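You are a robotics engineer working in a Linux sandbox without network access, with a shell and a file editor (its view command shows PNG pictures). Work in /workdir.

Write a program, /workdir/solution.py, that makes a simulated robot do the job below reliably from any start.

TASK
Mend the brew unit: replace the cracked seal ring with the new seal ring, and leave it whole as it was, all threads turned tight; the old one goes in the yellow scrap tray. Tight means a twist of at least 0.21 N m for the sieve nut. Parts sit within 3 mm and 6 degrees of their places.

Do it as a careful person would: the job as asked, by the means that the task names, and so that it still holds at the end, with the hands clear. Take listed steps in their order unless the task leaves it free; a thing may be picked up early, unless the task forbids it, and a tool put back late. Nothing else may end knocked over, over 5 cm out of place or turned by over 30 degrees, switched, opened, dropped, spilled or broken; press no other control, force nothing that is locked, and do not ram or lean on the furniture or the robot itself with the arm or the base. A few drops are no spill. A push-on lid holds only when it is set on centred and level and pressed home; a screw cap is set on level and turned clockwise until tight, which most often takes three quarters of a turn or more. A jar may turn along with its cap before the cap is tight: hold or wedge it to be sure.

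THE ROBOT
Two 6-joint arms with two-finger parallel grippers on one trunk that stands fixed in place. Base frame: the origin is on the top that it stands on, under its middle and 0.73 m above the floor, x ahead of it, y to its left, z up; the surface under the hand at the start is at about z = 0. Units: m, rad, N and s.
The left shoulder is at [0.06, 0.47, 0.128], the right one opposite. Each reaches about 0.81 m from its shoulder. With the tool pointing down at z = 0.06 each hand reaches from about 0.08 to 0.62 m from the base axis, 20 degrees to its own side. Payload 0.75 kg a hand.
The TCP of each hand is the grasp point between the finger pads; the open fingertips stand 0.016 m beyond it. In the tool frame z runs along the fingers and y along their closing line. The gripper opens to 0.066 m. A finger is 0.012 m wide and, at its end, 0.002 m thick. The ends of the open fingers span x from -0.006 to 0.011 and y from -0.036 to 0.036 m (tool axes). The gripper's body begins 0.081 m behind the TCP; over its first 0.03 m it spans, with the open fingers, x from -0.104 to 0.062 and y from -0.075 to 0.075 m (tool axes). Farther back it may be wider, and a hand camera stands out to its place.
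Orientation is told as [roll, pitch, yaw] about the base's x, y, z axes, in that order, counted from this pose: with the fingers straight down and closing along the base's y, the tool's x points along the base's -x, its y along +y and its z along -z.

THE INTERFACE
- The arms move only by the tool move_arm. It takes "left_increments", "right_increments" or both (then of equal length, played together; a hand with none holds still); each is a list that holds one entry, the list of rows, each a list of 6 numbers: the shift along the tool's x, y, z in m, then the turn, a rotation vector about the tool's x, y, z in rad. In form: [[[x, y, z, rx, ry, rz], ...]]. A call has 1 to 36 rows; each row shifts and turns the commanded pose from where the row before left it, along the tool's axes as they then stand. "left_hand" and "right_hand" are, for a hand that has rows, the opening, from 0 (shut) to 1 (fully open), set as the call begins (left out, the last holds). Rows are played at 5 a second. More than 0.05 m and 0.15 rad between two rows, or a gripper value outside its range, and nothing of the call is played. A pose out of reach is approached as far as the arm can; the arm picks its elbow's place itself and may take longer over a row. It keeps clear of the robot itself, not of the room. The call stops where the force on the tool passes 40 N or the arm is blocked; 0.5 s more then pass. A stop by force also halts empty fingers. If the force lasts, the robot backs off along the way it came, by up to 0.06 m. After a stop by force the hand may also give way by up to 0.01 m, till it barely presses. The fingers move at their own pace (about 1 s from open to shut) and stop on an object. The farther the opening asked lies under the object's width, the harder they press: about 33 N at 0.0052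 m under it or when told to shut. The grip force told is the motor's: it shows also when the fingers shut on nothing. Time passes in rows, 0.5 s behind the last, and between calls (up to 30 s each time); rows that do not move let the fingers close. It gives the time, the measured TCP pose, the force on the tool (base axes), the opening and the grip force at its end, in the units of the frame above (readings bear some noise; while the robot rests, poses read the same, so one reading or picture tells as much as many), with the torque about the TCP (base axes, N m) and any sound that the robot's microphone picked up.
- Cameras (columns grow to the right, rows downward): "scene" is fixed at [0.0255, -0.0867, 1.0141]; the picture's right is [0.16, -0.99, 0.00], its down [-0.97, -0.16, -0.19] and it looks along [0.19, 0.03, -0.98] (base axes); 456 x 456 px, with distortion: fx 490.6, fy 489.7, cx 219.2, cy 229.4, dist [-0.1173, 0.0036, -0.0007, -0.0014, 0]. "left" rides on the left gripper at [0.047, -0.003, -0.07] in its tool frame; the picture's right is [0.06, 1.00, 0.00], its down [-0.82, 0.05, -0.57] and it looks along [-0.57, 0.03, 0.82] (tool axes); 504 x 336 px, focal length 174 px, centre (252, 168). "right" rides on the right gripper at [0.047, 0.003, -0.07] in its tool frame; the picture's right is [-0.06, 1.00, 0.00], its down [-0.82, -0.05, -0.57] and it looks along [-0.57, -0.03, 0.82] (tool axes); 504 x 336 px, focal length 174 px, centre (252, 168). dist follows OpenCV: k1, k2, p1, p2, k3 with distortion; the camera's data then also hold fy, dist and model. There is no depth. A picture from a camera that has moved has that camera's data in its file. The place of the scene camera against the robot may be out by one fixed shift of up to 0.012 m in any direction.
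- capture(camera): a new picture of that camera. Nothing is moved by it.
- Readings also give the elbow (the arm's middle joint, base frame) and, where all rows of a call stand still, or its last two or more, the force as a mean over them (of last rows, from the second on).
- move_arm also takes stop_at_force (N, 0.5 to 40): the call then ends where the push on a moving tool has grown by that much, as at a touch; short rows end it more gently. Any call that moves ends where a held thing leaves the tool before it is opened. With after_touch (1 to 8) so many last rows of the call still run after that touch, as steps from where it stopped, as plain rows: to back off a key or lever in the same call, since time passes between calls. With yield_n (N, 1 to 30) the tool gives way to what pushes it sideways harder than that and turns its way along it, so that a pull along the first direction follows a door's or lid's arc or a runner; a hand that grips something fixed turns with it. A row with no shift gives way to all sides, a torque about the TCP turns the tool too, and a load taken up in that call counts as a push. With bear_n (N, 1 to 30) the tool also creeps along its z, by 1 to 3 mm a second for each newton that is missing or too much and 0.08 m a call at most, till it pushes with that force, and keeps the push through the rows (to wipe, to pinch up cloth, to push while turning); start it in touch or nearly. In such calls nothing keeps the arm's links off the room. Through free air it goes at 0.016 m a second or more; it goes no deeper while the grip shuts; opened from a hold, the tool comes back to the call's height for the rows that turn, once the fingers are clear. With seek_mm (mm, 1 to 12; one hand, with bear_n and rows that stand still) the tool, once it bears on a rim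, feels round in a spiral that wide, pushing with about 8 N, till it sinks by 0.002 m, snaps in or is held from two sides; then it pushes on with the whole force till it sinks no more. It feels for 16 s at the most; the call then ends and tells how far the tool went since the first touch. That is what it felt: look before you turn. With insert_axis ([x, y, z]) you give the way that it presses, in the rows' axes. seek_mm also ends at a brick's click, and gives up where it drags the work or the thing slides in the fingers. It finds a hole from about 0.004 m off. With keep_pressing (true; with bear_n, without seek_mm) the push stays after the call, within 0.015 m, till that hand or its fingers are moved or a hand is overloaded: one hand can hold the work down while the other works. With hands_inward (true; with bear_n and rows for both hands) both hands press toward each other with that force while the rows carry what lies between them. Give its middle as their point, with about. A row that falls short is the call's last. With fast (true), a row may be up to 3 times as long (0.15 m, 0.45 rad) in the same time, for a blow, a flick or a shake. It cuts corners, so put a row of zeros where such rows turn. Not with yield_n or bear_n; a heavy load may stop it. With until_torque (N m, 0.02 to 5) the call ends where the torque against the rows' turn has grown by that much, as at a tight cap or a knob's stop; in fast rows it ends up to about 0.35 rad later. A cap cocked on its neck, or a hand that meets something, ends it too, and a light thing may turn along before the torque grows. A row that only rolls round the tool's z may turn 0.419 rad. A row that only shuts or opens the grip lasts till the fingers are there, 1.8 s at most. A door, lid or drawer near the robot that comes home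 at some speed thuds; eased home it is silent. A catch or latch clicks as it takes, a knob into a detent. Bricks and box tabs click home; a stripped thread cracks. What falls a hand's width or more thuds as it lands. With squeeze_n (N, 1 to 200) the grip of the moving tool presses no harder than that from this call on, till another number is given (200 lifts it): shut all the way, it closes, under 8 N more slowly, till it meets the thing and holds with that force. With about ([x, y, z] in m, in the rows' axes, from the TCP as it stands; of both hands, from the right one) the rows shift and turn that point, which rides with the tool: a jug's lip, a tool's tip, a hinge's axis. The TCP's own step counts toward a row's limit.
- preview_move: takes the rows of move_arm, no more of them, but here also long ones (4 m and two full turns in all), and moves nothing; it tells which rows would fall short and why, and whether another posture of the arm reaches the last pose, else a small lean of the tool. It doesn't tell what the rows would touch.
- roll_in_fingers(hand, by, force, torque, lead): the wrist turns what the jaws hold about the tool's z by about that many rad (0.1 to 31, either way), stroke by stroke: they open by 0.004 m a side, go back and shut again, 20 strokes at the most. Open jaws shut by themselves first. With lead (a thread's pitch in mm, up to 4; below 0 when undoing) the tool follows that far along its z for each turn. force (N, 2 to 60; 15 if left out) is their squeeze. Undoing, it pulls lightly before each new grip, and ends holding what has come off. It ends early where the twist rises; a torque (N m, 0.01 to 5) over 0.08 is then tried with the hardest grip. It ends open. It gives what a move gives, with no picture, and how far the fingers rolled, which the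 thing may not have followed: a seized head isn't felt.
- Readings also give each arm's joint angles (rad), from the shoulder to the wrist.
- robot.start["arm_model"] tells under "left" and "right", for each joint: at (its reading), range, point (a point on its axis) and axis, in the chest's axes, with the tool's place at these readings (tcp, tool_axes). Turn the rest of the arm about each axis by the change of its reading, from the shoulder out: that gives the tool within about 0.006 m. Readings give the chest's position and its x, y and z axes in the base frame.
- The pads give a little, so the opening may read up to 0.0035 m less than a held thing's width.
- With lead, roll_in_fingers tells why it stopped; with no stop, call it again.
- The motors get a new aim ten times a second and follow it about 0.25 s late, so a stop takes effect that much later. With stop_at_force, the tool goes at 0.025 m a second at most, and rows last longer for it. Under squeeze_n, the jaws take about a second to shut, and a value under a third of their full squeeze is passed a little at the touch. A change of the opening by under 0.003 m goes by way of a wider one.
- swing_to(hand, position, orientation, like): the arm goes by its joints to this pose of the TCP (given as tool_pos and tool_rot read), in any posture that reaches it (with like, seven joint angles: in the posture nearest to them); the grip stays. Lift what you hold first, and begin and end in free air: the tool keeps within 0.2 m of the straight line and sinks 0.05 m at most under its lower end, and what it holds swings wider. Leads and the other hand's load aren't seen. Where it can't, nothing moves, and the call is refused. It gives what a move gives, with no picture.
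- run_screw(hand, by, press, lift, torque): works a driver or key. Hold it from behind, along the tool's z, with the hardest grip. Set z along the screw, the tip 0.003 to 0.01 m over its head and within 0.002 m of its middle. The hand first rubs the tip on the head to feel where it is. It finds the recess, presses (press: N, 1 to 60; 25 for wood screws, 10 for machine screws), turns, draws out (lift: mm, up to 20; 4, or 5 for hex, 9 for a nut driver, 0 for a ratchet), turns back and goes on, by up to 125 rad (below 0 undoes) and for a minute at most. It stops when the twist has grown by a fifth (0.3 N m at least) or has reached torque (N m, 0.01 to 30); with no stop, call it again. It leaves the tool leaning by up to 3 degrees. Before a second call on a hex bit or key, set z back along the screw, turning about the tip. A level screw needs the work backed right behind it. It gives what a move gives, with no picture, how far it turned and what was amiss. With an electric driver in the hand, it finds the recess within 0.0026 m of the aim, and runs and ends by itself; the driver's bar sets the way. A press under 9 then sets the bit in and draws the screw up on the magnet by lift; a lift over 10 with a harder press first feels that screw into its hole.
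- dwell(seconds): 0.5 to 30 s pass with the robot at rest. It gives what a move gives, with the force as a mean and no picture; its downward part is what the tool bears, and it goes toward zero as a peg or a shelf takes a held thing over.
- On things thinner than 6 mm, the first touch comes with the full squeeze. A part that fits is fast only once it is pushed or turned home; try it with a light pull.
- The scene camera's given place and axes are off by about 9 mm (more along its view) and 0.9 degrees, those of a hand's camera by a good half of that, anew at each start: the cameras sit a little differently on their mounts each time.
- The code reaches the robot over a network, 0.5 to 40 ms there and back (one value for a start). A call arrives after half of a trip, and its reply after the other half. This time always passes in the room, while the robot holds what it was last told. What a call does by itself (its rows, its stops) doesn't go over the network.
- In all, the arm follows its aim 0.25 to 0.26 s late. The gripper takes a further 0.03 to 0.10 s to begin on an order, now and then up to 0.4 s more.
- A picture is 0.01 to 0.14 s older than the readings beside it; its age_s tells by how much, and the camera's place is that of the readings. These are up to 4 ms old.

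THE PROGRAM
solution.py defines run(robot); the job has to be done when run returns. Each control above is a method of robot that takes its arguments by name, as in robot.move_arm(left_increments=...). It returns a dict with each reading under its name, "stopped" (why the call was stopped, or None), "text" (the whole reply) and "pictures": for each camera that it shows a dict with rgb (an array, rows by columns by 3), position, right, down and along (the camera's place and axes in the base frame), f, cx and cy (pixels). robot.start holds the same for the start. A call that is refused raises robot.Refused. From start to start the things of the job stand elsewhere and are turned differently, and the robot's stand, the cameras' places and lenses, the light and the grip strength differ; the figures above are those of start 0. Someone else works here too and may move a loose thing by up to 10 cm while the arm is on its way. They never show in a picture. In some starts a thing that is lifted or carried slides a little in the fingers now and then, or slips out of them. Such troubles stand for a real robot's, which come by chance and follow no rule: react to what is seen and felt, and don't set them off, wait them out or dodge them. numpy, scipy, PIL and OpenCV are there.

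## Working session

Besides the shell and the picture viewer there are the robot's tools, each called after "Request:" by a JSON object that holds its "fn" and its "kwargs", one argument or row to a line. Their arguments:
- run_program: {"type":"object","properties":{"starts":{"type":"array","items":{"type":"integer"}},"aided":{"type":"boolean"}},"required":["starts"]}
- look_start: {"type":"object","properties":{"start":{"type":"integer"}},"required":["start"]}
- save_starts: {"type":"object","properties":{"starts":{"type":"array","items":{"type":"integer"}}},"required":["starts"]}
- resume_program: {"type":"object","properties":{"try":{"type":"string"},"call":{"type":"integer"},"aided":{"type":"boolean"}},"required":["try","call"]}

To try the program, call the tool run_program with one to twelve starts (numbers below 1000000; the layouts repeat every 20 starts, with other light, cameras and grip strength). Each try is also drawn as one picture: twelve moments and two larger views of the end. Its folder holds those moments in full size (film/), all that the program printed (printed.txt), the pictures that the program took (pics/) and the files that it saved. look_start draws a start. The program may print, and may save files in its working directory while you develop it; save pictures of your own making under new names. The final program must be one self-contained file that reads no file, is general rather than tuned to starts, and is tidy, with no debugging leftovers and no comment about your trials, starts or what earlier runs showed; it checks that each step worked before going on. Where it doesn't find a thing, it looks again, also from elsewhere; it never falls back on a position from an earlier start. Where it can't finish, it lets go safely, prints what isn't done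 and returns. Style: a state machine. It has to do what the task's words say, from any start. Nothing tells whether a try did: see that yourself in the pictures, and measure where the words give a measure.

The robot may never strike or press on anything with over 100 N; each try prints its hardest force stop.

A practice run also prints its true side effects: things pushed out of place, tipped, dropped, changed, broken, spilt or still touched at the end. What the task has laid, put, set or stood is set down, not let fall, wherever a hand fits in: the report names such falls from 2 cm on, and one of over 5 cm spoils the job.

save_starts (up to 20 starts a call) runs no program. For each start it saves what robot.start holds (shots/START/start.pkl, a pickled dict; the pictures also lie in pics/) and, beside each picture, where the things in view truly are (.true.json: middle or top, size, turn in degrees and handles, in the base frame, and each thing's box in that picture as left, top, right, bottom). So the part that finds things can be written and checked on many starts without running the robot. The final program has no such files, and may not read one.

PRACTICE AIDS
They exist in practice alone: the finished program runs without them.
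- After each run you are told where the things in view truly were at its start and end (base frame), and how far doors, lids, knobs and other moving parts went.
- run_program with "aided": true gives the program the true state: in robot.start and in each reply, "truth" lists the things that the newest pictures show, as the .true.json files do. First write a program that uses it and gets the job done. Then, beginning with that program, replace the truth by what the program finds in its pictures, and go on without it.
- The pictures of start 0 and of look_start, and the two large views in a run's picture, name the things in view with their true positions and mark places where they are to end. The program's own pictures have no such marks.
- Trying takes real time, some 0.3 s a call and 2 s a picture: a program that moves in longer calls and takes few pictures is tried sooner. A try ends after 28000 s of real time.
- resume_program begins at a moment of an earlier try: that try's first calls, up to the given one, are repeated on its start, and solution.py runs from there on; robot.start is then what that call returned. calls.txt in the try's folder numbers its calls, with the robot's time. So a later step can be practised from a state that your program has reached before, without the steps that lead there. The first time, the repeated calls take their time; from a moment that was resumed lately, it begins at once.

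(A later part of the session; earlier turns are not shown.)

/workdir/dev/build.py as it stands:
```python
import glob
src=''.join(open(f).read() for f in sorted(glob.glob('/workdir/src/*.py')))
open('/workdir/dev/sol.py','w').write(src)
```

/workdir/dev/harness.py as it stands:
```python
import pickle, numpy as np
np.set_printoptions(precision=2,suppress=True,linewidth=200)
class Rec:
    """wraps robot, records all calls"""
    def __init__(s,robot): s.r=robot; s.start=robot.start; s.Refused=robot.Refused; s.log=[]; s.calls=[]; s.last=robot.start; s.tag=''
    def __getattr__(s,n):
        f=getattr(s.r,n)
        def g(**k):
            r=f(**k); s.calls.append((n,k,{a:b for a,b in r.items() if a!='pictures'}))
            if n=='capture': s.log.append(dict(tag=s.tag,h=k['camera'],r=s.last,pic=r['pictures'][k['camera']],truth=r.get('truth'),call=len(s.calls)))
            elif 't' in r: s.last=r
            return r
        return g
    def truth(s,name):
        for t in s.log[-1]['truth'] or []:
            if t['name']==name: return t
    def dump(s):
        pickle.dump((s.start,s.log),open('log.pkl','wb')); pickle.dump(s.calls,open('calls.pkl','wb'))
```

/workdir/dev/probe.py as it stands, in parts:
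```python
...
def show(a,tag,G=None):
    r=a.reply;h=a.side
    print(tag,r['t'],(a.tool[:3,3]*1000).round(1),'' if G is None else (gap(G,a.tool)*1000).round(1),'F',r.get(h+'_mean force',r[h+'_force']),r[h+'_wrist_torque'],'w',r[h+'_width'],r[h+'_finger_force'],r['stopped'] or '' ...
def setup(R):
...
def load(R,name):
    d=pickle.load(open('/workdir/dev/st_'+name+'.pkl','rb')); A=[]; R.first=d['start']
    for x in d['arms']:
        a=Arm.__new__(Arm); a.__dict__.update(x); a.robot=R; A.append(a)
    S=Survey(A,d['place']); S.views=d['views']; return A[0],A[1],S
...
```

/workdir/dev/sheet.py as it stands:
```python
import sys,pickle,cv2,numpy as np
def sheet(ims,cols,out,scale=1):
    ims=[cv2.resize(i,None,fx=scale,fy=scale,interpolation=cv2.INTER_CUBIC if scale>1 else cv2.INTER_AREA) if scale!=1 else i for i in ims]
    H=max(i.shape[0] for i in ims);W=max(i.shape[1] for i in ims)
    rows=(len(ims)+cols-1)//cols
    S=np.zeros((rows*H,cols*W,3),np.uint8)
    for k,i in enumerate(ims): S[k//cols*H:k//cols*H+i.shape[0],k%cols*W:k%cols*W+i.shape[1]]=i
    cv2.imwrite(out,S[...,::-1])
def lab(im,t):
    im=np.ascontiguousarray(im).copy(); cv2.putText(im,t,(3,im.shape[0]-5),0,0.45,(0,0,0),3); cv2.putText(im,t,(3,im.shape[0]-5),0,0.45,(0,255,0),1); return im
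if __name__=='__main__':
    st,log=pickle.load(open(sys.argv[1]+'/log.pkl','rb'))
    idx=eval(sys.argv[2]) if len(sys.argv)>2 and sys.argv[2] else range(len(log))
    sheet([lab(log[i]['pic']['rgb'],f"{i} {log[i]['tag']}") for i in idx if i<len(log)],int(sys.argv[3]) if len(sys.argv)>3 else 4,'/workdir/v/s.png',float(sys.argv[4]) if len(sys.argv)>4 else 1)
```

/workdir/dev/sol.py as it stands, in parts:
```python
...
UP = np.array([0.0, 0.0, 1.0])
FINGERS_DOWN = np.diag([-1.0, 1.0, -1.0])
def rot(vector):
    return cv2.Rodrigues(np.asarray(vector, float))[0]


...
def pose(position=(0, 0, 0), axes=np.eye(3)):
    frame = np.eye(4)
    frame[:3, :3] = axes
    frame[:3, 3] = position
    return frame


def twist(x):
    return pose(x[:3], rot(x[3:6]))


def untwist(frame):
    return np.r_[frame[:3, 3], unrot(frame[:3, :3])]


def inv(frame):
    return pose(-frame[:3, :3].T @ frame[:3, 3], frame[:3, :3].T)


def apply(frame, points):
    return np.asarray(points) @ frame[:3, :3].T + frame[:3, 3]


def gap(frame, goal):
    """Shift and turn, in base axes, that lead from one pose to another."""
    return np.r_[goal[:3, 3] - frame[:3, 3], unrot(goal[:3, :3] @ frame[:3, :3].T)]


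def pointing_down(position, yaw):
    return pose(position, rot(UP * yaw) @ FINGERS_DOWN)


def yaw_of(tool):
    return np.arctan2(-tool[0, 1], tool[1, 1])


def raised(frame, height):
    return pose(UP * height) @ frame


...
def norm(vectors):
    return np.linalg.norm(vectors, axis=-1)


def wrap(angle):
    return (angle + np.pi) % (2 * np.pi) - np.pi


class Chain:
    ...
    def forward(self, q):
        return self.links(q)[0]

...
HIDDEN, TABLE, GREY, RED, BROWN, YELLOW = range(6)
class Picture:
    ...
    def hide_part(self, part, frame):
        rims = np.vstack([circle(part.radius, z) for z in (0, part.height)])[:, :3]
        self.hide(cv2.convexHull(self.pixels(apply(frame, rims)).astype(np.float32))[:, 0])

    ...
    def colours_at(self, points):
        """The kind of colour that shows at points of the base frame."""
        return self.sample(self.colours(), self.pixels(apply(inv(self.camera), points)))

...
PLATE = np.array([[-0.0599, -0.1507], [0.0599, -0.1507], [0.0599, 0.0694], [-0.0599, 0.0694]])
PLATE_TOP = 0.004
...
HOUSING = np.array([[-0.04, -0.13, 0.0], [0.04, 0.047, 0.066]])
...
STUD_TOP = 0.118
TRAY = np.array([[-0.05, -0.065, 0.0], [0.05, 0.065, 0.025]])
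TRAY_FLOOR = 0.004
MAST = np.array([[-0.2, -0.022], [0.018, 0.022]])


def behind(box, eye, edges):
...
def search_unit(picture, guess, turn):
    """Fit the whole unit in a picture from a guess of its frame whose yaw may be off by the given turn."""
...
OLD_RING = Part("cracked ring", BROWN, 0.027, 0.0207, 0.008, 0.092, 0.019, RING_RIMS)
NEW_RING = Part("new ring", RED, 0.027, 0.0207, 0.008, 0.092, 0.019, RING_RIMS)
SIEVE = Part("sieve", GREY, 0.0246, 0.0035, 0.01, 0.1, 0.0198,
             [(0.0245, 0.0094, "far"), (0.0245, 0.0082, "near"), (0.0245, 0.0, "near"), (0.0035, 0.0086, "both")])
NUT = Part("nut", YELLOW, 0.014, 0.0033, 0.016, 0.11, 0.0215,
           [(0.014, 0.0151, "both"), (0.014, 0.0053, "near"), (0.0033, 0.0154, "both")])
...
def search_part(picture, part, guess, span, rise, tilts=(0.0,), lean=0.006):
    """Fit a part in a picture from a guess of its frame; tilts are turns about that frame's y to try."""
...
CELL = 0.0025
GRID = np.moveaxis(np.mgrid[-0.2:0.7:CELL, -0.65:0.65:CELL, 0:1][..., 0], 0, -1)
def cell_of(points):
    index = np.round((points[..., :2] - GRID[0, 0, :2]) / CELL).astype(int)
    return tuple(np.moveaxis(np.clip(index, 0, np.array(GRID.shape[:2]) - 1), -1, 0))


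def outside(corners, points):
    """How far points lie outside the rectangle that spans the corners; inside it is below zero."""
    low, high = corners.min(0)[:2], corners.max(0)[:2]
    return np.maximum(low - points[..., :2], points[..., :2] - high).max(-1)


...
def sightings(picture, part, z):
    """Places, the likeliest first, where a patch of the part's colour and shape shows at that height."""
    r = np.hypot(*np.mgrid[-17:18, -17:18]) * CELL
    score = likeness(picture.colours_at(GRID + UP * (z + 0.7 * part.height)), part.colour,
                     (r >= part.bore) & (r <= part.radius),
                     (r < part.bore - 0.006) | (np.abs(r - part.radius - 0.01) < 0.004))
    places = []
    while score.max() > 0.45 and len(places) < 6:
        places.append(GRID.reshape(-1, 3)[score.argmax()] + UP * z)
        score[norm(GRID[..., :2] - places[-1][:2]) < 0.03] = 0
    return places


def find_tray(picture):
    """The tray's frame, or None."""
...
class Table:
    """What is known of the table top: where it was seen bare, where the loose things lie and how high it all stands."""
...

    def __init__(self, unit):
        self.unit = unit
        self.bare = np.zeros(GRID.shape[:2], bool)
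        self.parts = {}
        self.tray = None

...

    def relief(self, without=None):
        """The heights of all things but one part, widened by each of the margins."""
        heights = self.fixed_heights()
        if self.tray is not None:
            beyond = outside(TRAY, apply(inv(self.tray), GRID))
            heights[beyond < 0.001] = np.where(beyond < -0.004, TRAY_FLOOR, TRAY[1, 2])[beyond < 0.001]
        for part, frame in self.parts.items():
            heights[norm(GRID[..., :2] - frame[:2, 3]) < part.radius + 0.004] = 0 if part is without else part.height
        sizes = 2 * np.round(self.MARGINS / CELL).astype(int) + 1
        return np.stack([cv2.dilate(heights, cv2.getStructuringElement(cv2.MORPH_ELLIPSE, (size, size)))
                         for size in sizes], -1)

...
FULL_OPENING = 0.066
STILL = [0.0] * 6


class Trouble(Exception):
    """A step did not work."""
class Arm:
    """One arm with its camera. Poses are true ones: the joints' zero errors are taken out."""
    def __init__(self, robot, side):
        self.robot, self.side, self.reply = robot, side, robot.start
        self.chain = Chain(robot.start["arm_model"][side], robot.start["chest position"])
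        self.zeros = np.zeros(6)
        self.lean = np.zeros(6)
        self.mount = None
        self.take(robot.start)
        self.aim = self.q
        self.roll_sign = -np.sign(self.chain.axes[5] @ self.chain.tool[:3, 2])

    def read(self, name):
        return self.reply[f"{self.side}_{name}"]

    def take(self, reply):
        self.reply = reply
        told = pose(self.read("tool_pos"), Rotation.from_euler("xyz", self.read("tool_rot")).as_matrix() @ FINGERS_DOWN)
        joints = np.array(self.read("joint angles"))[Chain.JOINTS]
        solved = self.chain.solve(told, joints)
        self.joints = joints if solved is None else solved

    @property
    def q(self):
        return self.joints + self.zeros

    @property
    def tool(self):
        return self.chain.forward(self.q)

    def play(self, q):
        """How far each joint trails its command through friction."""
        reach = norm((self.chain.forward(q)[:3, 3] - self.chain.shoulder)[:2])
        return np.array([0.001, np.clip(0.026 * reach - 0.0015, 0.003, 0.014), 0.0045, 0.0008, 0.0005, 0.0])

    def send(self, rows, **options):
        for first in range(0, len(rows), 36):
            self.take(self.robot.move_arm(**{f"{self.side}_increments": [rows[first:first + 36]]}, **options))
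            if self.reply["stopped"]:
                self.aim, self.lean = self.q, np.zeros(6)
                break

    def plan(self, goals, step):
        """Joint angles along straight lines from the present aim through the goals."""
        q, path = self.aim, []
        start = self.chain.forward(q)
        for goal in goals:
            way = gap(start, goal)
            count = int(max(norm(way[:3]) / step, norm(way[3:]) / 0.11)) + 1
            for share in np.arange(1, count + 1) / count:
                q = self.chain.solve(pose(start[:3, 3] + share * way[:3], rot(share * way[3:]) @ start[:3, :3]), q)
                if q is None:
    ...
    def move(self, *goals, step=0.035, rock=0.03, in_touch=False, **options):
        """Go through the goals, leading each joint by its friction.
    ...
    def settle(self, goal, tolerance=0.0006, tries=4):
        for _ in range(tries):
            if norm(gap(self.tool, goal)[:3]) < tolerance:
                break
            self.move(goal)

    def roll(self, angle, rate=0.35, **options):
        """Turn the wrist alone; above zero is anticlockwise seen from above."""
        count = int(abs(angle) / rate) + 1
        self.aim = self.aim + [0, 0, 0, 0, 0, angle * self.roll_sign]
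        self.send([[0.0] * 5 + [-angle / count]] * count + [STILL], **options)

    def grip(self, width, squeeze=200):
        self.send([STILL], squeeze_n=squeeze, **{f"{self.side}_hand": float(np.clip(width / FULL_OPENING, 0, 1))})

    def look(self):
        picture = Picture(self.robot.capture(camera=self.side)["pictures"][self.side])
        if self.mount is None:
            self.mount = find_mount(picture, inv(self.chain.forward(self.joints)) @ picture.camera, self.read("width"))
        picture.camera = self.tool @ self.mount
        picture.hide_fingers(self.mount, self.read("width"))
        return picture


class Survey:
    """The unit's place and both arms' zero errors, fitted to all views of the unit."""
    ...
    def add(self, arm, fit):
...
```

View /workdir/v/s.png

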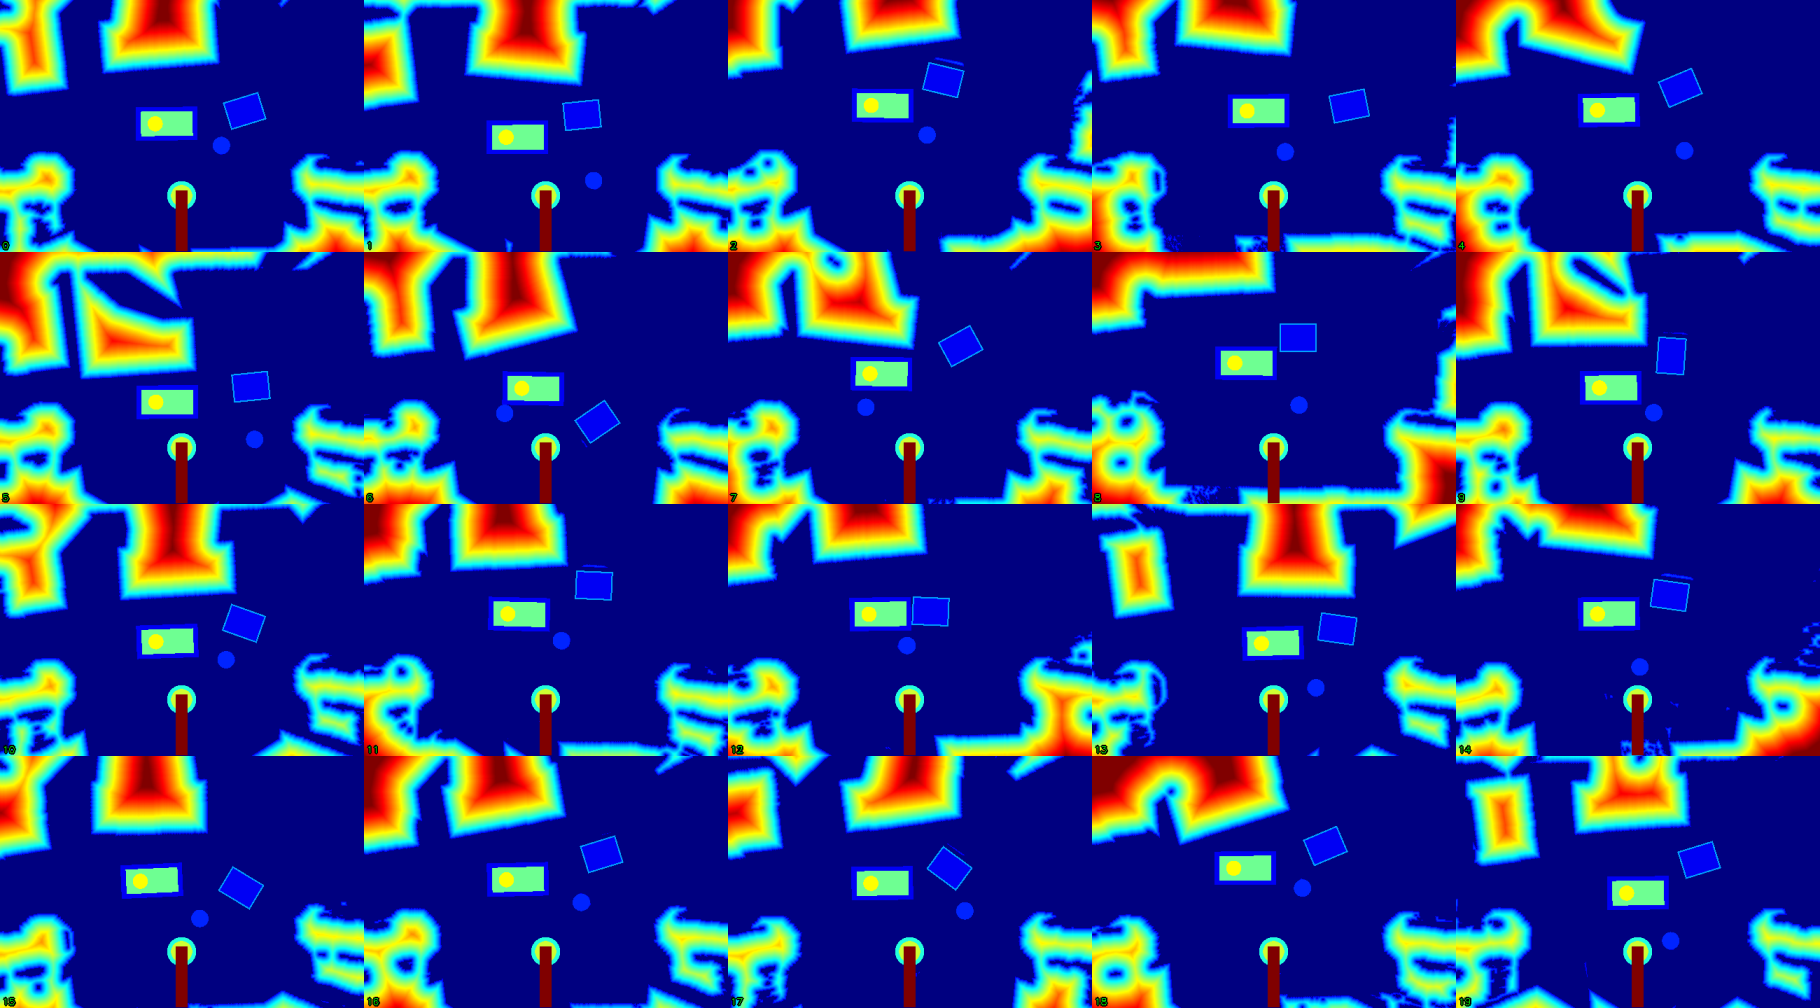

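```bash
cd /workdir && python3 - <<'E'
s=open('src/c_things.py').read()
a=s.index('    def __init__(self, unit):'); b=s.index('    def relief(')
s=s[:a]+'''    def __init__(self, unit, shoulders):
        local = apply(inv(unit), GRID)
        from_arms = np.min([norm((GRID - shoulder)[..., :2]) for shoulder in shoulders], 0)
        self.known = (outside(PLATE, local) < 0.02) | (norm(GRID) < 0.08) | (from_arms < 0.15)
        self.fixed = np.select(
            [outside(MAST, GRID) < 0, from_arms < 0.06, norm(local) < NEW_RING.radius, norm(GRID) < 0.038,
             outside(HOUSING, local) < 0.004, norm(GRID) < 0.052, from_arms < 0.11, outside(PLATE, local) < 0],
            [1.0, 0.2, STUD_TOP, 0.1, 0.07, 0.05, 0.03, PLATE_TOP]).astype(np.float32)
        self.parts = {}
        self.tray = None

    def heights(self):
        """Heights of the robot and the unit; what else hides the table is taken to rise steeply from its front."""
        unknown = ~self.known
        if self.tray is not None:
            unknown &= outside(TRAY, apply(inv(self.tray), GRID)) > 0.015
        unknown = cv2.morphologyEx(unknown.astype(np.uint8), cv2.MORPH_OPEN, np.ones((7, 7)))
        depth = GRID[..., 0] - np.maximum.accumulate(np.where(unknown, -1.0, GRID[..., 0]), 0)
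        guessed = np.minimum(1.75 * depth, 8 * CELL * cv2.distanceTransform(unknown, cv2.DIST_L2, 5))
        return np.maximum(self.fixed, np.minimum(guessed, TALLEST).astype(np.float32))

    def locate(self, picture, part):
        """The frame of a part that lies on the table in this picture, or None."""
        heights, eye = self.heights(), picture.camera[:3, 3]
        for place in sightings(picture, part, 0.0):
            sight = np.linspace(place + UP * 0.03, eye, 100)
            if norm(place - eye) < 0.55 and (heights[cell_of(sight)] < sight[:, 2]).all():
                fit = search_part(picture, part, inv(picture.camera) @ pose(place), 0.006, 0.004)
                if fit.share > 0.6:
                    return picture.camera @ fit.frame
        return None

    def update(self, picture, parts):
        """Take in a picture: more of the bare table, and the places of the tray and of these parts."""
        self.known |= picture.colours_at(GRID) == TABLE
        tray = find_tray(picture)
        if tray is not None:
            self.tray = tray
        for part in parts:
            frame = self.locate(picture, part)
            if frame is not None:
                self.parts[part] = frame

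'''+s[b:]
s=s.replace('score.max() > 0.45 and len(places) < 6','score.max() > 0.55 and len(places) < 6')
s=s.replace('''MAST = np.array([[-0.2, -0.022], [0.018, 0.022]])
''','''MAST = np.array([[-0.2, -0.022], [0.018, 0.022]])
TALLEST = 0.25
''')
open('src/c_things.py','w').write(s)

s=open('src/d_arm.py').read()
s=s.replace('''        self.mount = None
        self.take(robot.start)
''','''        self.mount = None
        self.held = None
        self.resting = False
        self.take(robot.start)
''')
s=s.replace('''    def play(self, q):''','''    @property
    def yaw(self):
        bearing = self.bearing(self.tool[:3, 3])
        return bearing + wrap(yaw_of(self.tool) - bearing)

    def bearing(self, position):
        """The yaw at which the wrist is in the middle of its range."""
        return np.arctan2(*(position - self.chain.shoulder)[1::-1])

    def distance(self, positions):
        return norm((positions - self.chain.shoulder)[..., :2])

    def reaching(self, position, yaw):
        """The pose with the fingers down, leaning outward if the arm is else too short."""
        axis = np.cross(position - self.chain.shoulder, UP) / self.distance(position)
        for lean in np.arange(0, 0.6, 0.01):
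            tool = pose(position, rot(axis * lean) @ rot(UP * yaw) @ FINGERS_DOWN)
            if norm(apply(tool, WRIST) - self.chain.shoulder) < WRIST_REACH:
                return tool
        raise Trouble(f"the {self.side} arm does not reach")

    def play(self, q):''')
s=s.replace('''        reach = norm((self.chain.forward(q)[:3, 3] - self.chain.shoulder)[:2])
''','''        reach = self.distance(self.chain.forward(q)[:3, 3])
''')
s=s.replace('''STILL = [0.0] * 6
''','''WRIST = np.array([0.0, 0.0, -0.2])
WRIST_REACH = 0.585
STILL = [0.0] * 6
''')
s=s.replace('''        picture.camera = self.tool @ self.mount
''','''        if self.mount is None:
            raise Trouble(f"the {self.side} camera does not make out the fingers")
        picture.camera = self.tool @ self.mount
''')
open('src/d_arm.py','w').write(s)
E
cat > src/e_job.py <<'E'


# ---------------------------------------------------------------- handling the parts

REACH = 0.565         # how far from its shoulder an arm is asked to work
HOVER = 0.06          # height of the TCP for a close look at the table
LOOKOUT_HEIGHT = 0.29
REST = (0.22, 0.31, -1.5)     # x, y and yaw for the left arm, mirrored for the right
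LOOKOUTS = [(0.2, 0.12, -1.5), (0.2, 0.12, -0.3), (0.12, 0.16, -0.6), (0.29, 0.14, -0.9),
            (0.24, 0.14, -2.4), (0.2, 0.26, 0.2), (0.22, 0.14, 1.4)]


class Workshop:
    """The two arms at the table. The worker is the arm nearer to the unit."""

    def __init__(self, robot):
        self.arms = [Arm(robot, side) for side in ("left", "right")]
        self.survey = self.table = self.worker = None

    def other(self, arm):
        return self.arms[1 - self.arms.index(arm)]

    def nearer(self, position):
        return min(self.arms, key=lambda arm: arm.distance(position))

    # ------------------------------------------------------------ getting about

    def travel(self, arm, position, yaw):
        """Take the hand up as far as needed, across and down, in a bow if the mast is in the way."""
        start, turn = arm.tool[:3, 3], yaw - arm.yaw
        shares = np.linspace(0, 1, int(max(norm(position - start) / 0.035, abs(turn) / 0.1)) + 2)
        yaws = arm.yaw + shares * turn
        ways = [start + np.outer(shares, position - start) + np.outer(np.sin(np.pi * shares), [bow, 0, 0])
                for bow in (0.0, 0.04, 0.08, 0.12)]
        way = ways[0]
        if self.table is not None:
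            relief = self.table.relief()[..., :5]
            lowest = np.array([np.max([self.table.lowest(relief, *at) for at in zip(way, yaws)], 0) for way in ways])
            passable = lowest < LOOKOUT_HEIGHT
            best = passable.sum(1).argmax()
            way = ways[best]
            way[:, 2] = np.maximum(way[:, 2], (lowest * passable)[best].max() + 0.02)
        arm.resting = False
        arm.move(*map(arm.reaching, way, yaws), arm.reaching(position, yaw), step=0.042)
        if arm.reply["stopped"]:
            raise Trouble(f"the {arm.side} arm was stopped on its way")

    def go_to_lookout(self, arm, lookout):
        x, y, yaw = lookout
        side = np.sign(arm.chain.shoulder[1])
        self.travel(arm, np.array([x, side * y, LOOKOUT_HEIGHT]), side * yaw)

    def rest(self, arm):
        if not arm.resting:
            self.go_to_lookout(arm, REST)
            arm.resting = True

    def visit(self, arm, position, yaw):
        self.rest(self.other(arm))
        self.travel(arm, position, yaw)

    def tour(self, arms, lookouts):
        """Pictures from each of the lookouts, each with the arm that took it."""
        for arm in arms:
            self.rest(self.other(arm))
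            for lookout in lookouts:
                self.go_to_lookout(arm, lookout)
                yield arm, arm.look()

    def best_yaw(self, arm, position, part):
        """The yaw that leaves the hand most room at a position, and that room."""
        relief = self.table.relief(without=part)
        yaws = np.arange(-4.5, 4.5, 0.1)
        yaws = yaws[np.abs(yaws - arm.bearing(position)) < 2.7]
        rooms = np.array([self.table.room(relief, position, yaw) for yaw in yaws])
        best = np.argmax(rooms + np.convolve(rooms, [0.1] * 5, "same") - 0.002 * np.abs(yaws))
        return yaws[best], rooms[best]

    def free_spot(self, part, arms, wish):
        """A place on the table, near the wish, where these arms have room to lay down a part and pick it up."""
        spots = GRID[::4, ::4].reshape(-1, 3)
        for arm in arms:
            distance = arm.distance(spots)
            spots = spots[(distance > 0.22) & (distance < REACH - 0.005) & (spots[:, 0] > arm.chain.shoulder[0])]
        relief = self.table.relief(without=part)
        spots = spots[relief[cell_of(spots)][:, -1] == 0]
        if not len(spots):
            raise Trouble(f"there is no room for the {part.name}")
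        room = np.max([self.table.room(relief, spots + UP * part.grasp, yaw) for yaw in np.arange(-1.5, 1.6, 0.3)], 0)
        return spots[np.argmax(room - 0.08 * norm(spots - wish))]

    # ------------------------------------------------------------ looking

    def search(self, found, parts, near):
        """Look over the table from more and more lookouts until found() holds."""
        first = self.nearer(near)
        for lookouts in ([REST] + LOOKOUTS[:2], LOOKOUTS[2:]):
            for _, picture in self.tour([first, self.other(first)], lookouts):
                self.table.update(picture, parts)
                if found():
                    return True
        return False

    def see_unit(self, picture):
        """The unit's frame as this picture shows it."""
        guess = inv(picture.camera) @ self.survey.unit
        fit = picture.fit(unit_edges, lambda x: guess @ twist(x), [0.002] * 3 + [0.004] * 3)
        if fit.share < 0.5:
            raise Trouble("the unit is not seen clearly")
        return picture.camera @ fit.frame

    def look_at_stack(self):
        self.visit(self.worker, self.survey.unit[:3, 3] + UP * 0.16, self.stack_yaw)
        picture = self.worker.look()
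        return picture, self.see_unit(picture)

    @property
    def stack_yaw(self):
        """The yaw at which the camera looks across the unit."""
        bearing = self.worker.bearing(self.survey.unit[:3, 3])
        return bearing + wrap(2 * (self.survey.place[2] - bearing)) / 2

    def on_stack(self, picture, unit, part):
        """The frame, in the unit's, of a part that lies on the stack, or None."""
        guess = inv(picture.camera) @ unit @ pose(UP * (part.seat + 0.003))
        fit = search_part(picture, part, guess, 0.004, 0.007, (-0.15, 0.0, 0.15), 0.05)
        return inv(unit) @ picture.camera @ fit.frame if fit.share > 0.5 else None

    def in_hand(self, arm, picture):
        """The frame, in tool axes, of the part that the hand holds."""
        part = arm.held
        self.check_hold(arm)
        guess = inv(arm.mount) @ inv(pointing_down(UP * part.grasp, 0))
        fit = search_part(picture, part, guess, 0.006, 0.004, (-0.2, -0.1, 0.0, 0.1, 0.2))
        if fit.share < 0.45:
            raise Trouble(f"the {part.name} is not seen clearly in the hand")
        picture.hide_part(part, fit.frame)
        return arm.mount @ fit.frame

    def check_hold(self, arm):
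        part = arm.held
        if abs(arm.read("width") - 2 * part.radius) > 0.006:
            raise Trouble(f"the {part.name} is not in the hand")

    # ------------------------------------------------------------ taking and laying down

    def grasp(self, arm, part, place, yaw):
        """Take a part whose underside is at the place, and lift it."""
        goal = arm.reaching(place + rot(UP * yaw) @ [0.0 if part is NUT else 0.002, 0, part.grasp], yaw)
        arm.move(raised(goal, 0.014))
        arm.settle(raised(goal, 0.014), 0.002)
        arm.move(goal, step=0.005)
        if not arm.reply["stopped"]:
            arm.settle(goal, tries=3)
        if norm(gap(arm.tool, goal)[:3]) > 0.002:
            raise Trouble(f"the fingers do not get down beside the {part.name}")
        arm.grip(0)
        arm.held = part
        self.table.parts.pop(part, None)
        self.check_hold(arm)
        arm.move(arm.reaching(goal[:3, 3] + UP * 0.035, yaw), step=0.008, in_touch=True)
        self.check_hold(arm)

    def pick_up(self, arm, part):
        """Look closely at a part on the table and take it, unless it is no longer where it was."""
        place = self.table.parts[part][:3, 3] * [1, 1, 0]
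        yaw, _ = self.best_yaw(arm, place + UP * part.grasp, part)
        self.visit(arm, place + UP * HOVER, yaw)
        del self.table.parts[part]
        self.table.update(arm.look(), [part])
        if part in self.table.parts and norm((self.table.parts[part][:3, 3] - place)[:2]) < 0.02:
            self.grasp(arm, part, self.table.parts[part][:3, 3], yaw)

    def lay_down(self, arm, place):
        """Set the held part down with its underside at the place, and see that it lies there."""
        part = arm.held
        yaw, _ = self.best_yaw(arm, place + UP * part.grasp, part)
        self.visit(arm, place + UP * HOVER, yaw)
        goal = arm.reaching(place + UP * part.grasp, yaw)
        lying = goal @ self.in_hand(arm, arm.look())
        goal[:3, 3] += place - lying[:3, 3] + UP * (0.0007 + part.radius * norm(lying[:2, 2]))
        goal[2, 3] = max(goal[2, 3], place[2] + 0.0195)
        arm.move(raised(goal, 0.008), step=0.015)
        arm.move(goal, step=0.004)
        arm.grip(FULL_OPENING)
        arm.held = None
        arm.move(arm.reaching(place + UP * HOVER, yaw), step=0.015, in_touch=True)
        self.table.update(arm.look(), [part])

    def fetch(self, arm, part):
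        """Get a part from the table into this hand, by way of the other one if it lies out of reach."""
        other, near = self.other(arm), arm.tool[:3, 3]
        for _ in range(10):
            if arm.held is part:
                return
            if other.held is part:
                between = (arm.chain.shoulder + other.chain.shoulder) / 2 * [1, 1, 0] + [0.1, 0, 0]
                self.lay_down(other, self.free_spot(part, self.arms, between))
            elif part in self.table.parts:
                near = self.table.parts[part][:3, 3]
                self.pick_up(arm if arm.distance(near) < max(REACH + 0.01, other.distance(near)) else other, part)
            elif not self.search(lambda: part in self.table.parts, [part], near):
                raise Trouble(f"the {part.name} is nowhere to be seen")
        raise Trouble(f"the {part.name} could not be picked up")

    def take_off(self, part):
        picture, unit = self.look_at_stack()
        self.grasp(self.worker, part, apply(unit, UP * part.seat), self.stack_yaw)

    def park(self):
        stack = self.survey.unit[:3, 3]
        wish = stack + (self.worker.chain.shoulder - stack) * [1, 1, 0] * 0.15 / self.worker.distance(stack)
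        self.lay_down(self.worker, self.free_spot(self.worker.held, [self.worker], wish))

    def lower_onto_stack(self, entry, end):
        """Bring the held part level over the stud, its underside at one height, and lower it to the other."""
        arm, part = self.worker, self.worker.held
        self.visit(arm, self.survey.unit[:3, 3] + UP * (STUD_TOP + 0.012 + part.grasp), self.stack_yaw)
        for _ in range(3):
            picture = arm.look()
            held = self.in_hand(arm, picture)
            unit = self.see_unit(picture)
            goal = pose(apply(unit, UP * entry), rot(UP * self.stack_yaw)) @ inv(held)
            error = gap(arm.tool @ held, goal @ held)
            note("align", part.name, error * 1000, untwist(pointing_down(UP * part.grasp, 0) @ held) * 1000)
            if norm(error[:2]) < 0.0005 and abs(error[2]) < 0.002 and norm(error[3:5]) < 0.03:
                break
            arm.move(goal, step=0.01)
            arm.settle(goal, 0.0004)
        goal = raised(goal, end - entry)
        arm.move(goal, step=0.002)
        note("lowered", gap(goal, arm.tool) * 1000, arm.read("force"))
        return arm.tool[2, 3] - goal[2, 3]

    def seat(self, part, entry):
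        arm = self.worker
        self.lower_onto_stack(entry, part.seat)
        arm.grip(FULL_OPENING)
        arm.held = None
        arm.move(raised(arm.tool, 0.03), step=0.01)
        self.check_seat(part)

    def check_seat(self, part):
        frame = self.on_stack(*self.look_at_stack(), part)
        note("seat", part.name, frame if frame is None else untwist(frame) * 1000)
        if frame is None or norm(frame[:3, 3] - UP * part.seat) > 0.0025 or norm(frame[:2, 2]) > 0.08:
            raise Trouble(f"the {part.name} does not sit in its place")


# ---------------------------------------------------------------- the job

STROKE = 5.2                    # rad of one turn of the wrist
LEAD = 0.001 / (2 * np.pi)      # how far the nut travels for each rad
NUT_FREE = 0.116                # height of the nut's underside where the thread ends
TIGHT = 0.33                    # N m beyond the wrist's own friction


class Job(Workshop):
    """The state machine. Each state does one step, checks it and returns the next state."""

    def find_unit(self):
        """the unit is not found"""
        self.survey, self.table, self.pictures = None, None, []
        for arm in self.arms:
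            self.rest(arm)
            self.pictures.append((arm, arm.joints, arm.look()))
        for lookouts in (LOOKOUTS[:2], LOOKOUTS[2:]):
            for arm, picture in self.tour(self.arms[::-1], lookouts):
                self.pictures.append((arm, arm.joints, picture))
                self.sight_unit(arm, picture)
            if self.survey and len({view[0] for view in self.survey.views}) == 2:
                self.worker = self.nearer(self.survey.unit[:3, 3])
                return self.measure_unit
        raise Trouble("the unit is not seen by both hands")

    def sight_unit(self, arm, picture):
        for nut in sightings(picture, NUT, NUT.seat):
            if self.survey and norm(nut[:2] - self.survey.place[:2]) > 0.1:
                continue
            yaw, turn = (self.survey.place[2], 0.25) if self.survey else (0.0, np.pi)
            fit = search_unit(picture, inv(picture.camera) @ pose(nut * [1, 1, 0], rot(UP * yaw)), turn)
            if fit.share > 0.74 and fit.hits > 120:
                unit = picture.camera @ fit.frame
                self.survey = self.survey or Survey(self.arms, [*unit[:2, 3], np.arctan2(unit[1, 0], unit[0, 0])])
                self.survey.add(arm, fit)
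                return

    def measure_unit(self):
        arm = self.worker
        for back, z, turn in ((-0.01, 0.2, -0.7), (0.03, 0.2, 0.5), (0.0, 0.17, 0.0)):
            self.visit(arm, self.survey.unit[:3, 3] + rot(UP * self.stack_yaw) @ [-back, 0, z], self.stack_yaw + turn)
            picture = arm.look()
            guess = inv(picture.camera) @ self.survey.unit
            fit = picture.fit(whole_unit_edges, lambda x: guess @ twist(x), [0.01] * 3 + [0.03] * 3, (8, 6, 4, 3, 2, 2))
            note("measure", fit.share, fit.x * 1000)
            if fit.share > 0.65:
                self.survey.add(arm, fit)
            self.pictures.append((arm, arm.joints, picture))
        if fit.share < 0.65 or norm(fit.x[:3]) > 0.005:
            raise Trouble("the views of the unit do not agree")
        self.table = Table(self.survey.unit, [arm.chain.shoulder for arm in self.arms])
        for arm, joints, picture in self.pictures:
            picture.camera = arm.chain.forward(joints + arm.zeros) @ arm.mount
            self.table.known |= picture.colours_at(GRID) == TABLE
        for _, _, picture in self.pictures:
            self.table.update(picture, [NEW_RING])
        return self.find_supplies

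    def find_supplies(self):
        def found():
            return NEW_RING in self.table.parts and self.table.tray is not None

        if not found() and not self.search(found, [NEW_RING], self.other(self.worker).chain.shoulder):
            raise Trouble("the new ring or the tray is nowhere to be seen")
        return self.unscrew_nut

    def reach_for_nut(self, sense):
        """Set the open fingers round the nut, wound up for a stroke; gives the place of its underside."""
        arm = self.worker
        picture, unit = self.look_at_stack()
        frame = self.on_stack(picture, unit, NUT)
        note("nut", frame if frame is None else untwist(frame) * 1000)
        if frame is None:
            raise Trouble("the nut is not on the stud")
        place = apply(unit, UP * frame[2, 3])
        arm.roll(arm.bearing(place) - sense * STROKE / 2 - arm.yaw)
        arm.move(pointing_down(place + UP * NUT.grasp, arm.yaw), step=0.008)
        return place

    def grip_nut(self, place, sense, squeeze):
        arm = self.worker
        yaw = arm.bearing(place) - sense * STROKE / 2
        if abs(yaw - arm.yaw) > 0.2:
            arm.grip(0.045)
            arm.roll(yaw - arm.yaw, rate=0.41)
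        arm.settle(pointing_down(place + UP * NUT.grasp, yaw))
        arm.grip(0, squeeze)
        if abs(arm.read("width") - 2 * NUT.radius) > 0.005:
            raise Trouble("the nut is not between the fingers")

    def unscrew_nut(self):
        arm = self.worker
        place = self.reach_for_nut(1)
        for _ in range(12):
            self.grip_nut(place, 1, 200)
            arm.roll(STROKE, rate=0.41)
            note("undo", (arm.tool[:3, 3] - place) * 1000, arm.read("force"), arm.read("wrist_torque"), arm.reply["stopped"])
            place[2] += STROKE * LEAD
            if place[2] > NUT_FREE:
                place[2], start = NUT_FREE, arm.chain.forward(arm.aim)
                before = arm.tool[2, 3]
                arm.move(raised(start, 0.007), step=0.004, in_touch=True)
                note("pull", (arm.tool[2, 3] - before) * 1000, arm.read("force"))
                if arm.tool[2, 3] > before + 0.003 and not arm.reply["stopped"]:
                    arm.held = NUT
                    arm.move(raised(start, 0.02), step=0.008, in_touch=True)
                    return self.park_nut
                arm.move(start, in_touch=True)
        raise Trouble("the nut does not come off")

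    def park_nut(self):
        self.park()
        return self.park_sieve

    def park_sieve(self):
        self.take_off(SIEVE)
        self.park()
        return self.remove_old_ring

    def remove_old_ring(self):
        self.take_off(OLD_RING)
        return self.scrap_old_ring

    def scrap_old_ring(self):
        tray = self.table.tray[:3, 3]
        arm = self.worker if self.worker.distance(tray) < REACH else self.other(self.worker)
        self.fetch(arm, OLD_RING)
        yaw, _ = self.best_yaw(arm, tray + UP * (TRAY_FLOOR + OLD_RING.grasp), OLD_RING)
        self.visit(arm, tray + UP * 0.14, yaw)
        picture = arm.look()
        self.in_hand(arm, picture)
        seen = find_tray(picture)
        if seen is None:
            raise Trouble("the tray is not where it was")
        self.table.tray = seen
        self.lay_down(arm, seen[:3, 3] + UP * TRAY_FLOOR)
        if OLD_RING not in self.table.parts or outside(TRAY, (inv(seen) @ self.table.parts[OLD_RING])[:3, 3]) > -0.025:
            raise Trouble("the cracked ring is not in the tray")
        return self.seat_new_ring

    def seat_new_ring(self):
        self.fetch(self.worker, NEW_RING)
        self.seat(NEW_RING, 0.103)
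        return self.seat_sieve

    def seat_sieve(self):
        self.fetch(self.worker, SIEVE)
        self.seat(SIEVE, 0.121)
        return self.start_nut

    def start_nut(self):
        arm = self.worker
        self.fetch(arm, NUT)
        self.lower_onto_stack(0.121, NUT_FREE - 0.001)
        arm.roll(arm.bearing(arm.tool[:3, 3]) - STROKE / 2 - arm.yaw, until_torque=0.15)
        note("start", arm.tool[:3, 3] * 1000, arm.read("force"), arm.read("wrist_torque"), arm.reply["stopped"])
        arm.grip(FULL_OPENING)
        arm.held = None
        arm.roll(self.stack_yaw - arm.yaw)
        return self.run_nut_down

    def run_nut_down(self):
        arm = self.worker
        place = self.reach_for_nut(-1)
        for _ in range(12):
            self.grip_nut(place, -1, 8)
            arm.move(raised(arm.chain.forward(arm.aim), -0.001), in_touch=True)
            arm.roll(-STROKE, until_torque=0.12)
            note("down", (arm.tool[:3, 3] - place) * 1000, arm.read("force"), arm.read("wrist_torque"), arm.reply["stopped"])
            if arm.reply["stopped"]:
                break
            place[2] = max(place[2] - STROKE * LEAD, NUT.seat)
        arm.grip(FULL_OPENING)
        arm.roll(self.stack_yaw - arm.yaw)
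        self.check_seat(NUT)
        return self.tighten_nut

    def tighten_nut(self):
        arm = self.worker
        place = self.reach_for_nut(-1)
        arm.settle(pointing_down(place + UP * NUT.grasp, arm.yaw))
        arm.roll(-0.3)
        friction = arm.read("wrist_torque")[2]
        arm.grip(0)
        torque = 0.0
        for _ in range(22):
            arm.roll(-np.clip(TIGHT - torque, 0.04, 0.2), rate=0.1)
            torque = arm.read("wrist_torque")[2] - friction
            note("tight", friction, torque, arm.yaw)
            if torque > TIGHT:
                break
        arm.roll(0.8 * np.clip(torque, 0, TIGHT), rate=0.1)
        arm.grip(FULL_OPENING)
        if torque < TIGHT - 0.06:
            raise Trouble("the nut does not get tight")
        arm.roll(self.stack_yaw - arm.yaw)
        self.check_seat(NUT)
        return self.withdraw

    def withdraw(self):
        for arm in self.arms:
            self.rest(arm)
        return None

    def work(self):
        state = self.find_unit
        while state:
            note("STATE", state.__name__)
            state = state()


def note(*words):
    pass


def run(robot):
    Job(robot).work()
E
python3 dev/build.py
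cat > dev/drv.py <<'E'
import sol,pickle,numpy as np,traceback,time
from harness import Rec
np.set_printoptions(precision=1,suppress=True,linewidth=200)
N={'new seal ring':'new','shower sieve':'sieve','sieve nut':'nut','cracked seal ring':'old','scrap tray':'tray'}
def run(robot,resume=None,fn=None):
    R=Rec(robot); out=open('notes.txt','w'); last={}; J=[None]
    def note(*w):
        ch=[]
        for l in R.log[note.n:]:
            for t in l['truth'] or []:
                if t['name'] in N:
                    v=(*[round(x*1000) for x in t['centre']],t['tilt'])
                    if last.get(t['name'])!=v: ch=[c for c in ch if not c.startswith(N[t['name']])]+[f"{N[t['name']]}{v}"]
                    last[t['name']]=v
        note.n=len(R.log)
        print(f"c{len(R.calls)} p{len(R.log)-1} t{R.last['t']:.0f}",*[round(float(x),2) if isinstance(x,float) else x for x in w],'|' if ch else '',*ch,file=out,flush=True)
        if w[0]=='STATE':
            R.tag=w[1]; j=J[0]
            for a in j.arms: a.robot=None
            keep=j.__dict__.get('pictures'); j.pictures=[]
            pickle.dump((j,w[1]),open(f'state_{len(R.calls)}.pkl','wb')); j.pictures=keep
            for a in j.arms: a.robot=R
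    note.n=0; sol.note=note
    try:
        if resume:
            j,name=pickle.load(open(resume,'rb')); J[0]=j
            for a in j.arms: a.robot=R
            if fn: fn(j,R,note)
            else: j.work(getattr(j,name))
        else:
            J[0]=j=sol.Job(R); j.work(j.find_unit)
        note('END')
    except Exception as e:
        note('EXC',traceback.format_exc()[-700:]); print('EXC',repr(e))
    finally: R.dump()
E
python3 - <<'E'
s=open('/workdir/src/e_job.py').read()
s=s.replace('''    def work(self):
        state = self.find_unit
''','''    def work(self, state):
''').replace('''    Job(robot).work()''','''    job = Job(robot)
    job.work(job.find_unit)''')
open('/workdir/src/e_job.py','w').write(s)
E
python3 dev/build.py
cat > solution.py <<'E'
import sys; sys.path.insert(0,'/workdir/dev')
from drv import run
E
cp solution.py dev/stub.py
```

```text
(no output)
```

Request:
{"fn": "run_program", "kwargs": {
  "starts": [0],
  "aided": true
}}

```text
start 0: the program ran to its end; ended at 38 s after 19 calls; force stops 0; side effects: none; picture: runs/024_start0/film.png
truly, at the start (base frame, m): new seal ring middle [0.178, -0.146, 0.004], turned 31.0 degrees; shower sieve middle [0.26, 0.09, 0.105], turned -90.0 degrees; sieve nut middle [0.26, 0.09, 0.118], turned -90.0 degrees; cracked seal ring middle [0.26, 0.09, 0.096], turned -90.0 degrees; yellow scrap tray top [0.299, -0.226, 0.004], turned -71.0 degrees; scrap tray middle [0.299, -0.226, 0.013], turned -71.0 degrees; leaflet middle [0.547, 0.077, 0.133], turned -86.0 degrees
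truly, at the end (base frame, m): new seal ring middle [0.178, -0.146, 0.004], turned 31.0 degrees; shower sieve middle [0.26, 0.09, 0.105], turned -90.0 degrees; sieve nut middle [0.26, 0.09, 0.118], turned -90.0 degrees; cracked seal ring middle [0.26, 0.09, 0.096], turned -90.0 degrees; yellow scrap tray top [0.299, -0.226, 0.004], turned -71.0 degrees; leaflet middle [0.547, 0.077, 0.133], turned -86.0 degrees; scrap tray middle [0.299, -0.226, 0.013], turned -71.0 degrees
EXC AttributeError("'Table' object has no attribute 'fixed_heights'")
```

```bash
cd /workdir; cat runs/024_start0/notes.txt
```

```text
c0 p-1 t0 STATE find_unit 
c13 p5 t29 STATE measure_unit | new(178, -146, 4, 0) sieve(260, 90, 105, 0) nut(260, 90, 118, 0) old(260, 90, 96, 0) tray(299, -226, 13, 0)
c15 p6 t31 measure 0.92 [ 0.8  0.4 -0.1  1.3  3.6 -1.6] 
c17 p7 t36 measure 0.92 [-0.3  0.3 -0.1 -2.   3.8  1.3] 
c19 p8 t38 measure 0.86 [ 0.1  0.5  0.3 -0.   0.8  0.6] 
c19 p8 t38 STATE find_supplies 
c19 p8 t38 STATE unscrew_nut 
c19 p8 t38 EXC _at_stack()
                    ~~~~~~~~~~~~~~~~~~^^
  File "/workdir/dev/sol.py", line 796, in look_at_stack
    self.visit(self.worker, self.survey.unit[:3, 3] + UP * 0.16, self.stack_yaw)
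    ~~~~~~~~~~^^^^^^^^^^^^^^^^^^^^^^^^^^^^^^^^^^^^^^^^^^^^^^^^^^^^^^^^^^^^^^^^^^
  File "/workdir/dev/sol.py", line 743, in visit
    self.travel(arm, position, yaw)
    ~~~~~~~~~~~^^^^^^^^^^^^^^^^^^^^
  File "/workdir/dev/sol.py", line 720, in travel
    relief = self.table.relief()[..., :5]
             ~~~~~~~~~~~~~~~~~^^
  File "/workdir/dev/sol.py", line 497, in relief
    heights = self.fixed_heights()
              ^^^^^^^^^^^^^^^^^^
AttributeError: 'Table' object has no attribute 'fixed_heights'
 
```

```bash
cd /workdir; sed -i 's/self.fixed_heights()/self.heights()/' src/c_things.py; python3 dev/build.py; python3 -m pyflakes dev/sol.py 2>&1 | head -3
```

```text
python3.13: No module named pyflakes
```

Request:
{"fn": "run_program", "kwargs": {
  "starts": [0],
  "aided": true
}}

```text
start 0: the program ran to its end; ended at 256 s after 145 calls; force stops 0; side effects: brew seal worn is still touched; picture: runs/025_start0/film.png
truly, at the start (base frame, m): new seal ring middle [0.178, -0.146, 0.004], turned 31.0 degrees; shower sieve middle [0.26, 0.09, 0.105], turned -90.0 degrees; sieve nut middle [0.26, 0.09, 0.118], turned -90.0 degrees; cracked seal ring middle [0.26, 0.09, 0.096], turned -90.0 degrees; yellow scrap tray top [0.299, -0.226, 0.004], turned -71.0 degrees; scrap tray middle [0.299, -0.226, 0.013], turned -71.0 degrees; leaflet middle [0.547, 0.077, 0.133], turned -86.0 degrees
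truly, at the end (base frame, m): new seal ring middle [0.178, -0.146, 0.004], turned 31.0 degrees; shower sieve middle [0.134, 0.228, 0.005], turned -91.0 degrees; sieve nut middle [0.195, 0.229, 0.008], turned 57.0 degrees; cracked seal ring middle [0.298, -0.234, 0.126], turned -91.0 degrees; yellow scrap tray top [0.299, -0.226, 0.004], turned -71.0 degrees; scrap tray middle [0.299, -0.226, 0.013], turned -71.0 degrees; leaflet middle [0.547, 0.077, 0.133], turned -86.0 degrees
EXC Trouble('the tray is not where it was')
```

```bash
cd /workdir; tail -n +7 runs/025_start0/notes.txt
```

```text
c19 p8 t38 STATE unscrew_nut 
c21 p9 t42 nut [  0.1  -0.1 109.    4.6  75.   -0. ] 
c29 p9 t58 undo [-0.1 -0.  23.9] [2.1, -4.2, -0.9] [0.2, 0.24, -0.09] None 
c37 p9 t72 undo [-0.2 -0.3 23. ] [-4.8, 9.6, 0.3] [-0.25, 0.04, -0.04] None 
c45 p9 t86 undo [-0.1 -0.  24.1] [2.3, -3.4, 0.2] [0.11, 0.27, -0.04] None 
c52 p9 t98 undo [-0.2 -0.6 22.1] [-1.4, 1.5, 3.3] [0.09, 0.3, -0.02] None 
c60 p9 t113 undo [-0.2 -0.2 22.2] [-1.0, 1.2, 4.7] [0.17, 0.03, -0.09] None 
c68 p9 t127 undo [-0.3  0.2 20.9] [1.7, -2.3, 7.5] [0.19, 0.3, -0.03] None 
c76 p9 t141 undo [-0.2 -0.4 21.1] [-1.9, 5.5, -0.2] [-0.16, -0.04, -0.04] None 
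c84 p9 t155 undo [-0.4  0.9 20.7] [0.4, -0.8, -0.5] [-0.2, -0.15, -0.01] None 
c92 p9 t169 undo [-0.2 -1.  24. ] [-2.1, 2.9, -0.1] [0.01, -0.05, -0.02] None 
c93 p9 t171 pull 4.21 [0.0, -0.7, -6.0] 
c94 p9 t172 STATE park_nut 
c101 p11 t182 STATE park_sieve | nut(195, 229, 8, 0)
c115 p14 t205 STATE remove_old_ring | sieve(134, 228, 5, 0)
c125 p15 t221 STATE scrap_old_ring 
c145 p19 t256 EXC Traceback (most recent call last):
  File "/workdir/dev/drv.py", line 31, in run
    J[0]=j=sol.Job(R); j.work(j.find_unit)
                       ~~~~~~^^^^^^^^^^^^^
  File "/workdir/dev/sol.py", line 1141, in work
    state = state()
  File "/workdir/dev/sol.py", line 1067, in scrap_old_ring
    raise Trouble("the tray is not where it was")
sol.Trouble: the tray is not where it was
 | old(298, -234, 126, 1)
```

```bash
cd /workdir; python3 dev/sheet.py runs/025_start0 "range(9,20)" 4 0.9
```

```text
(no output)
```

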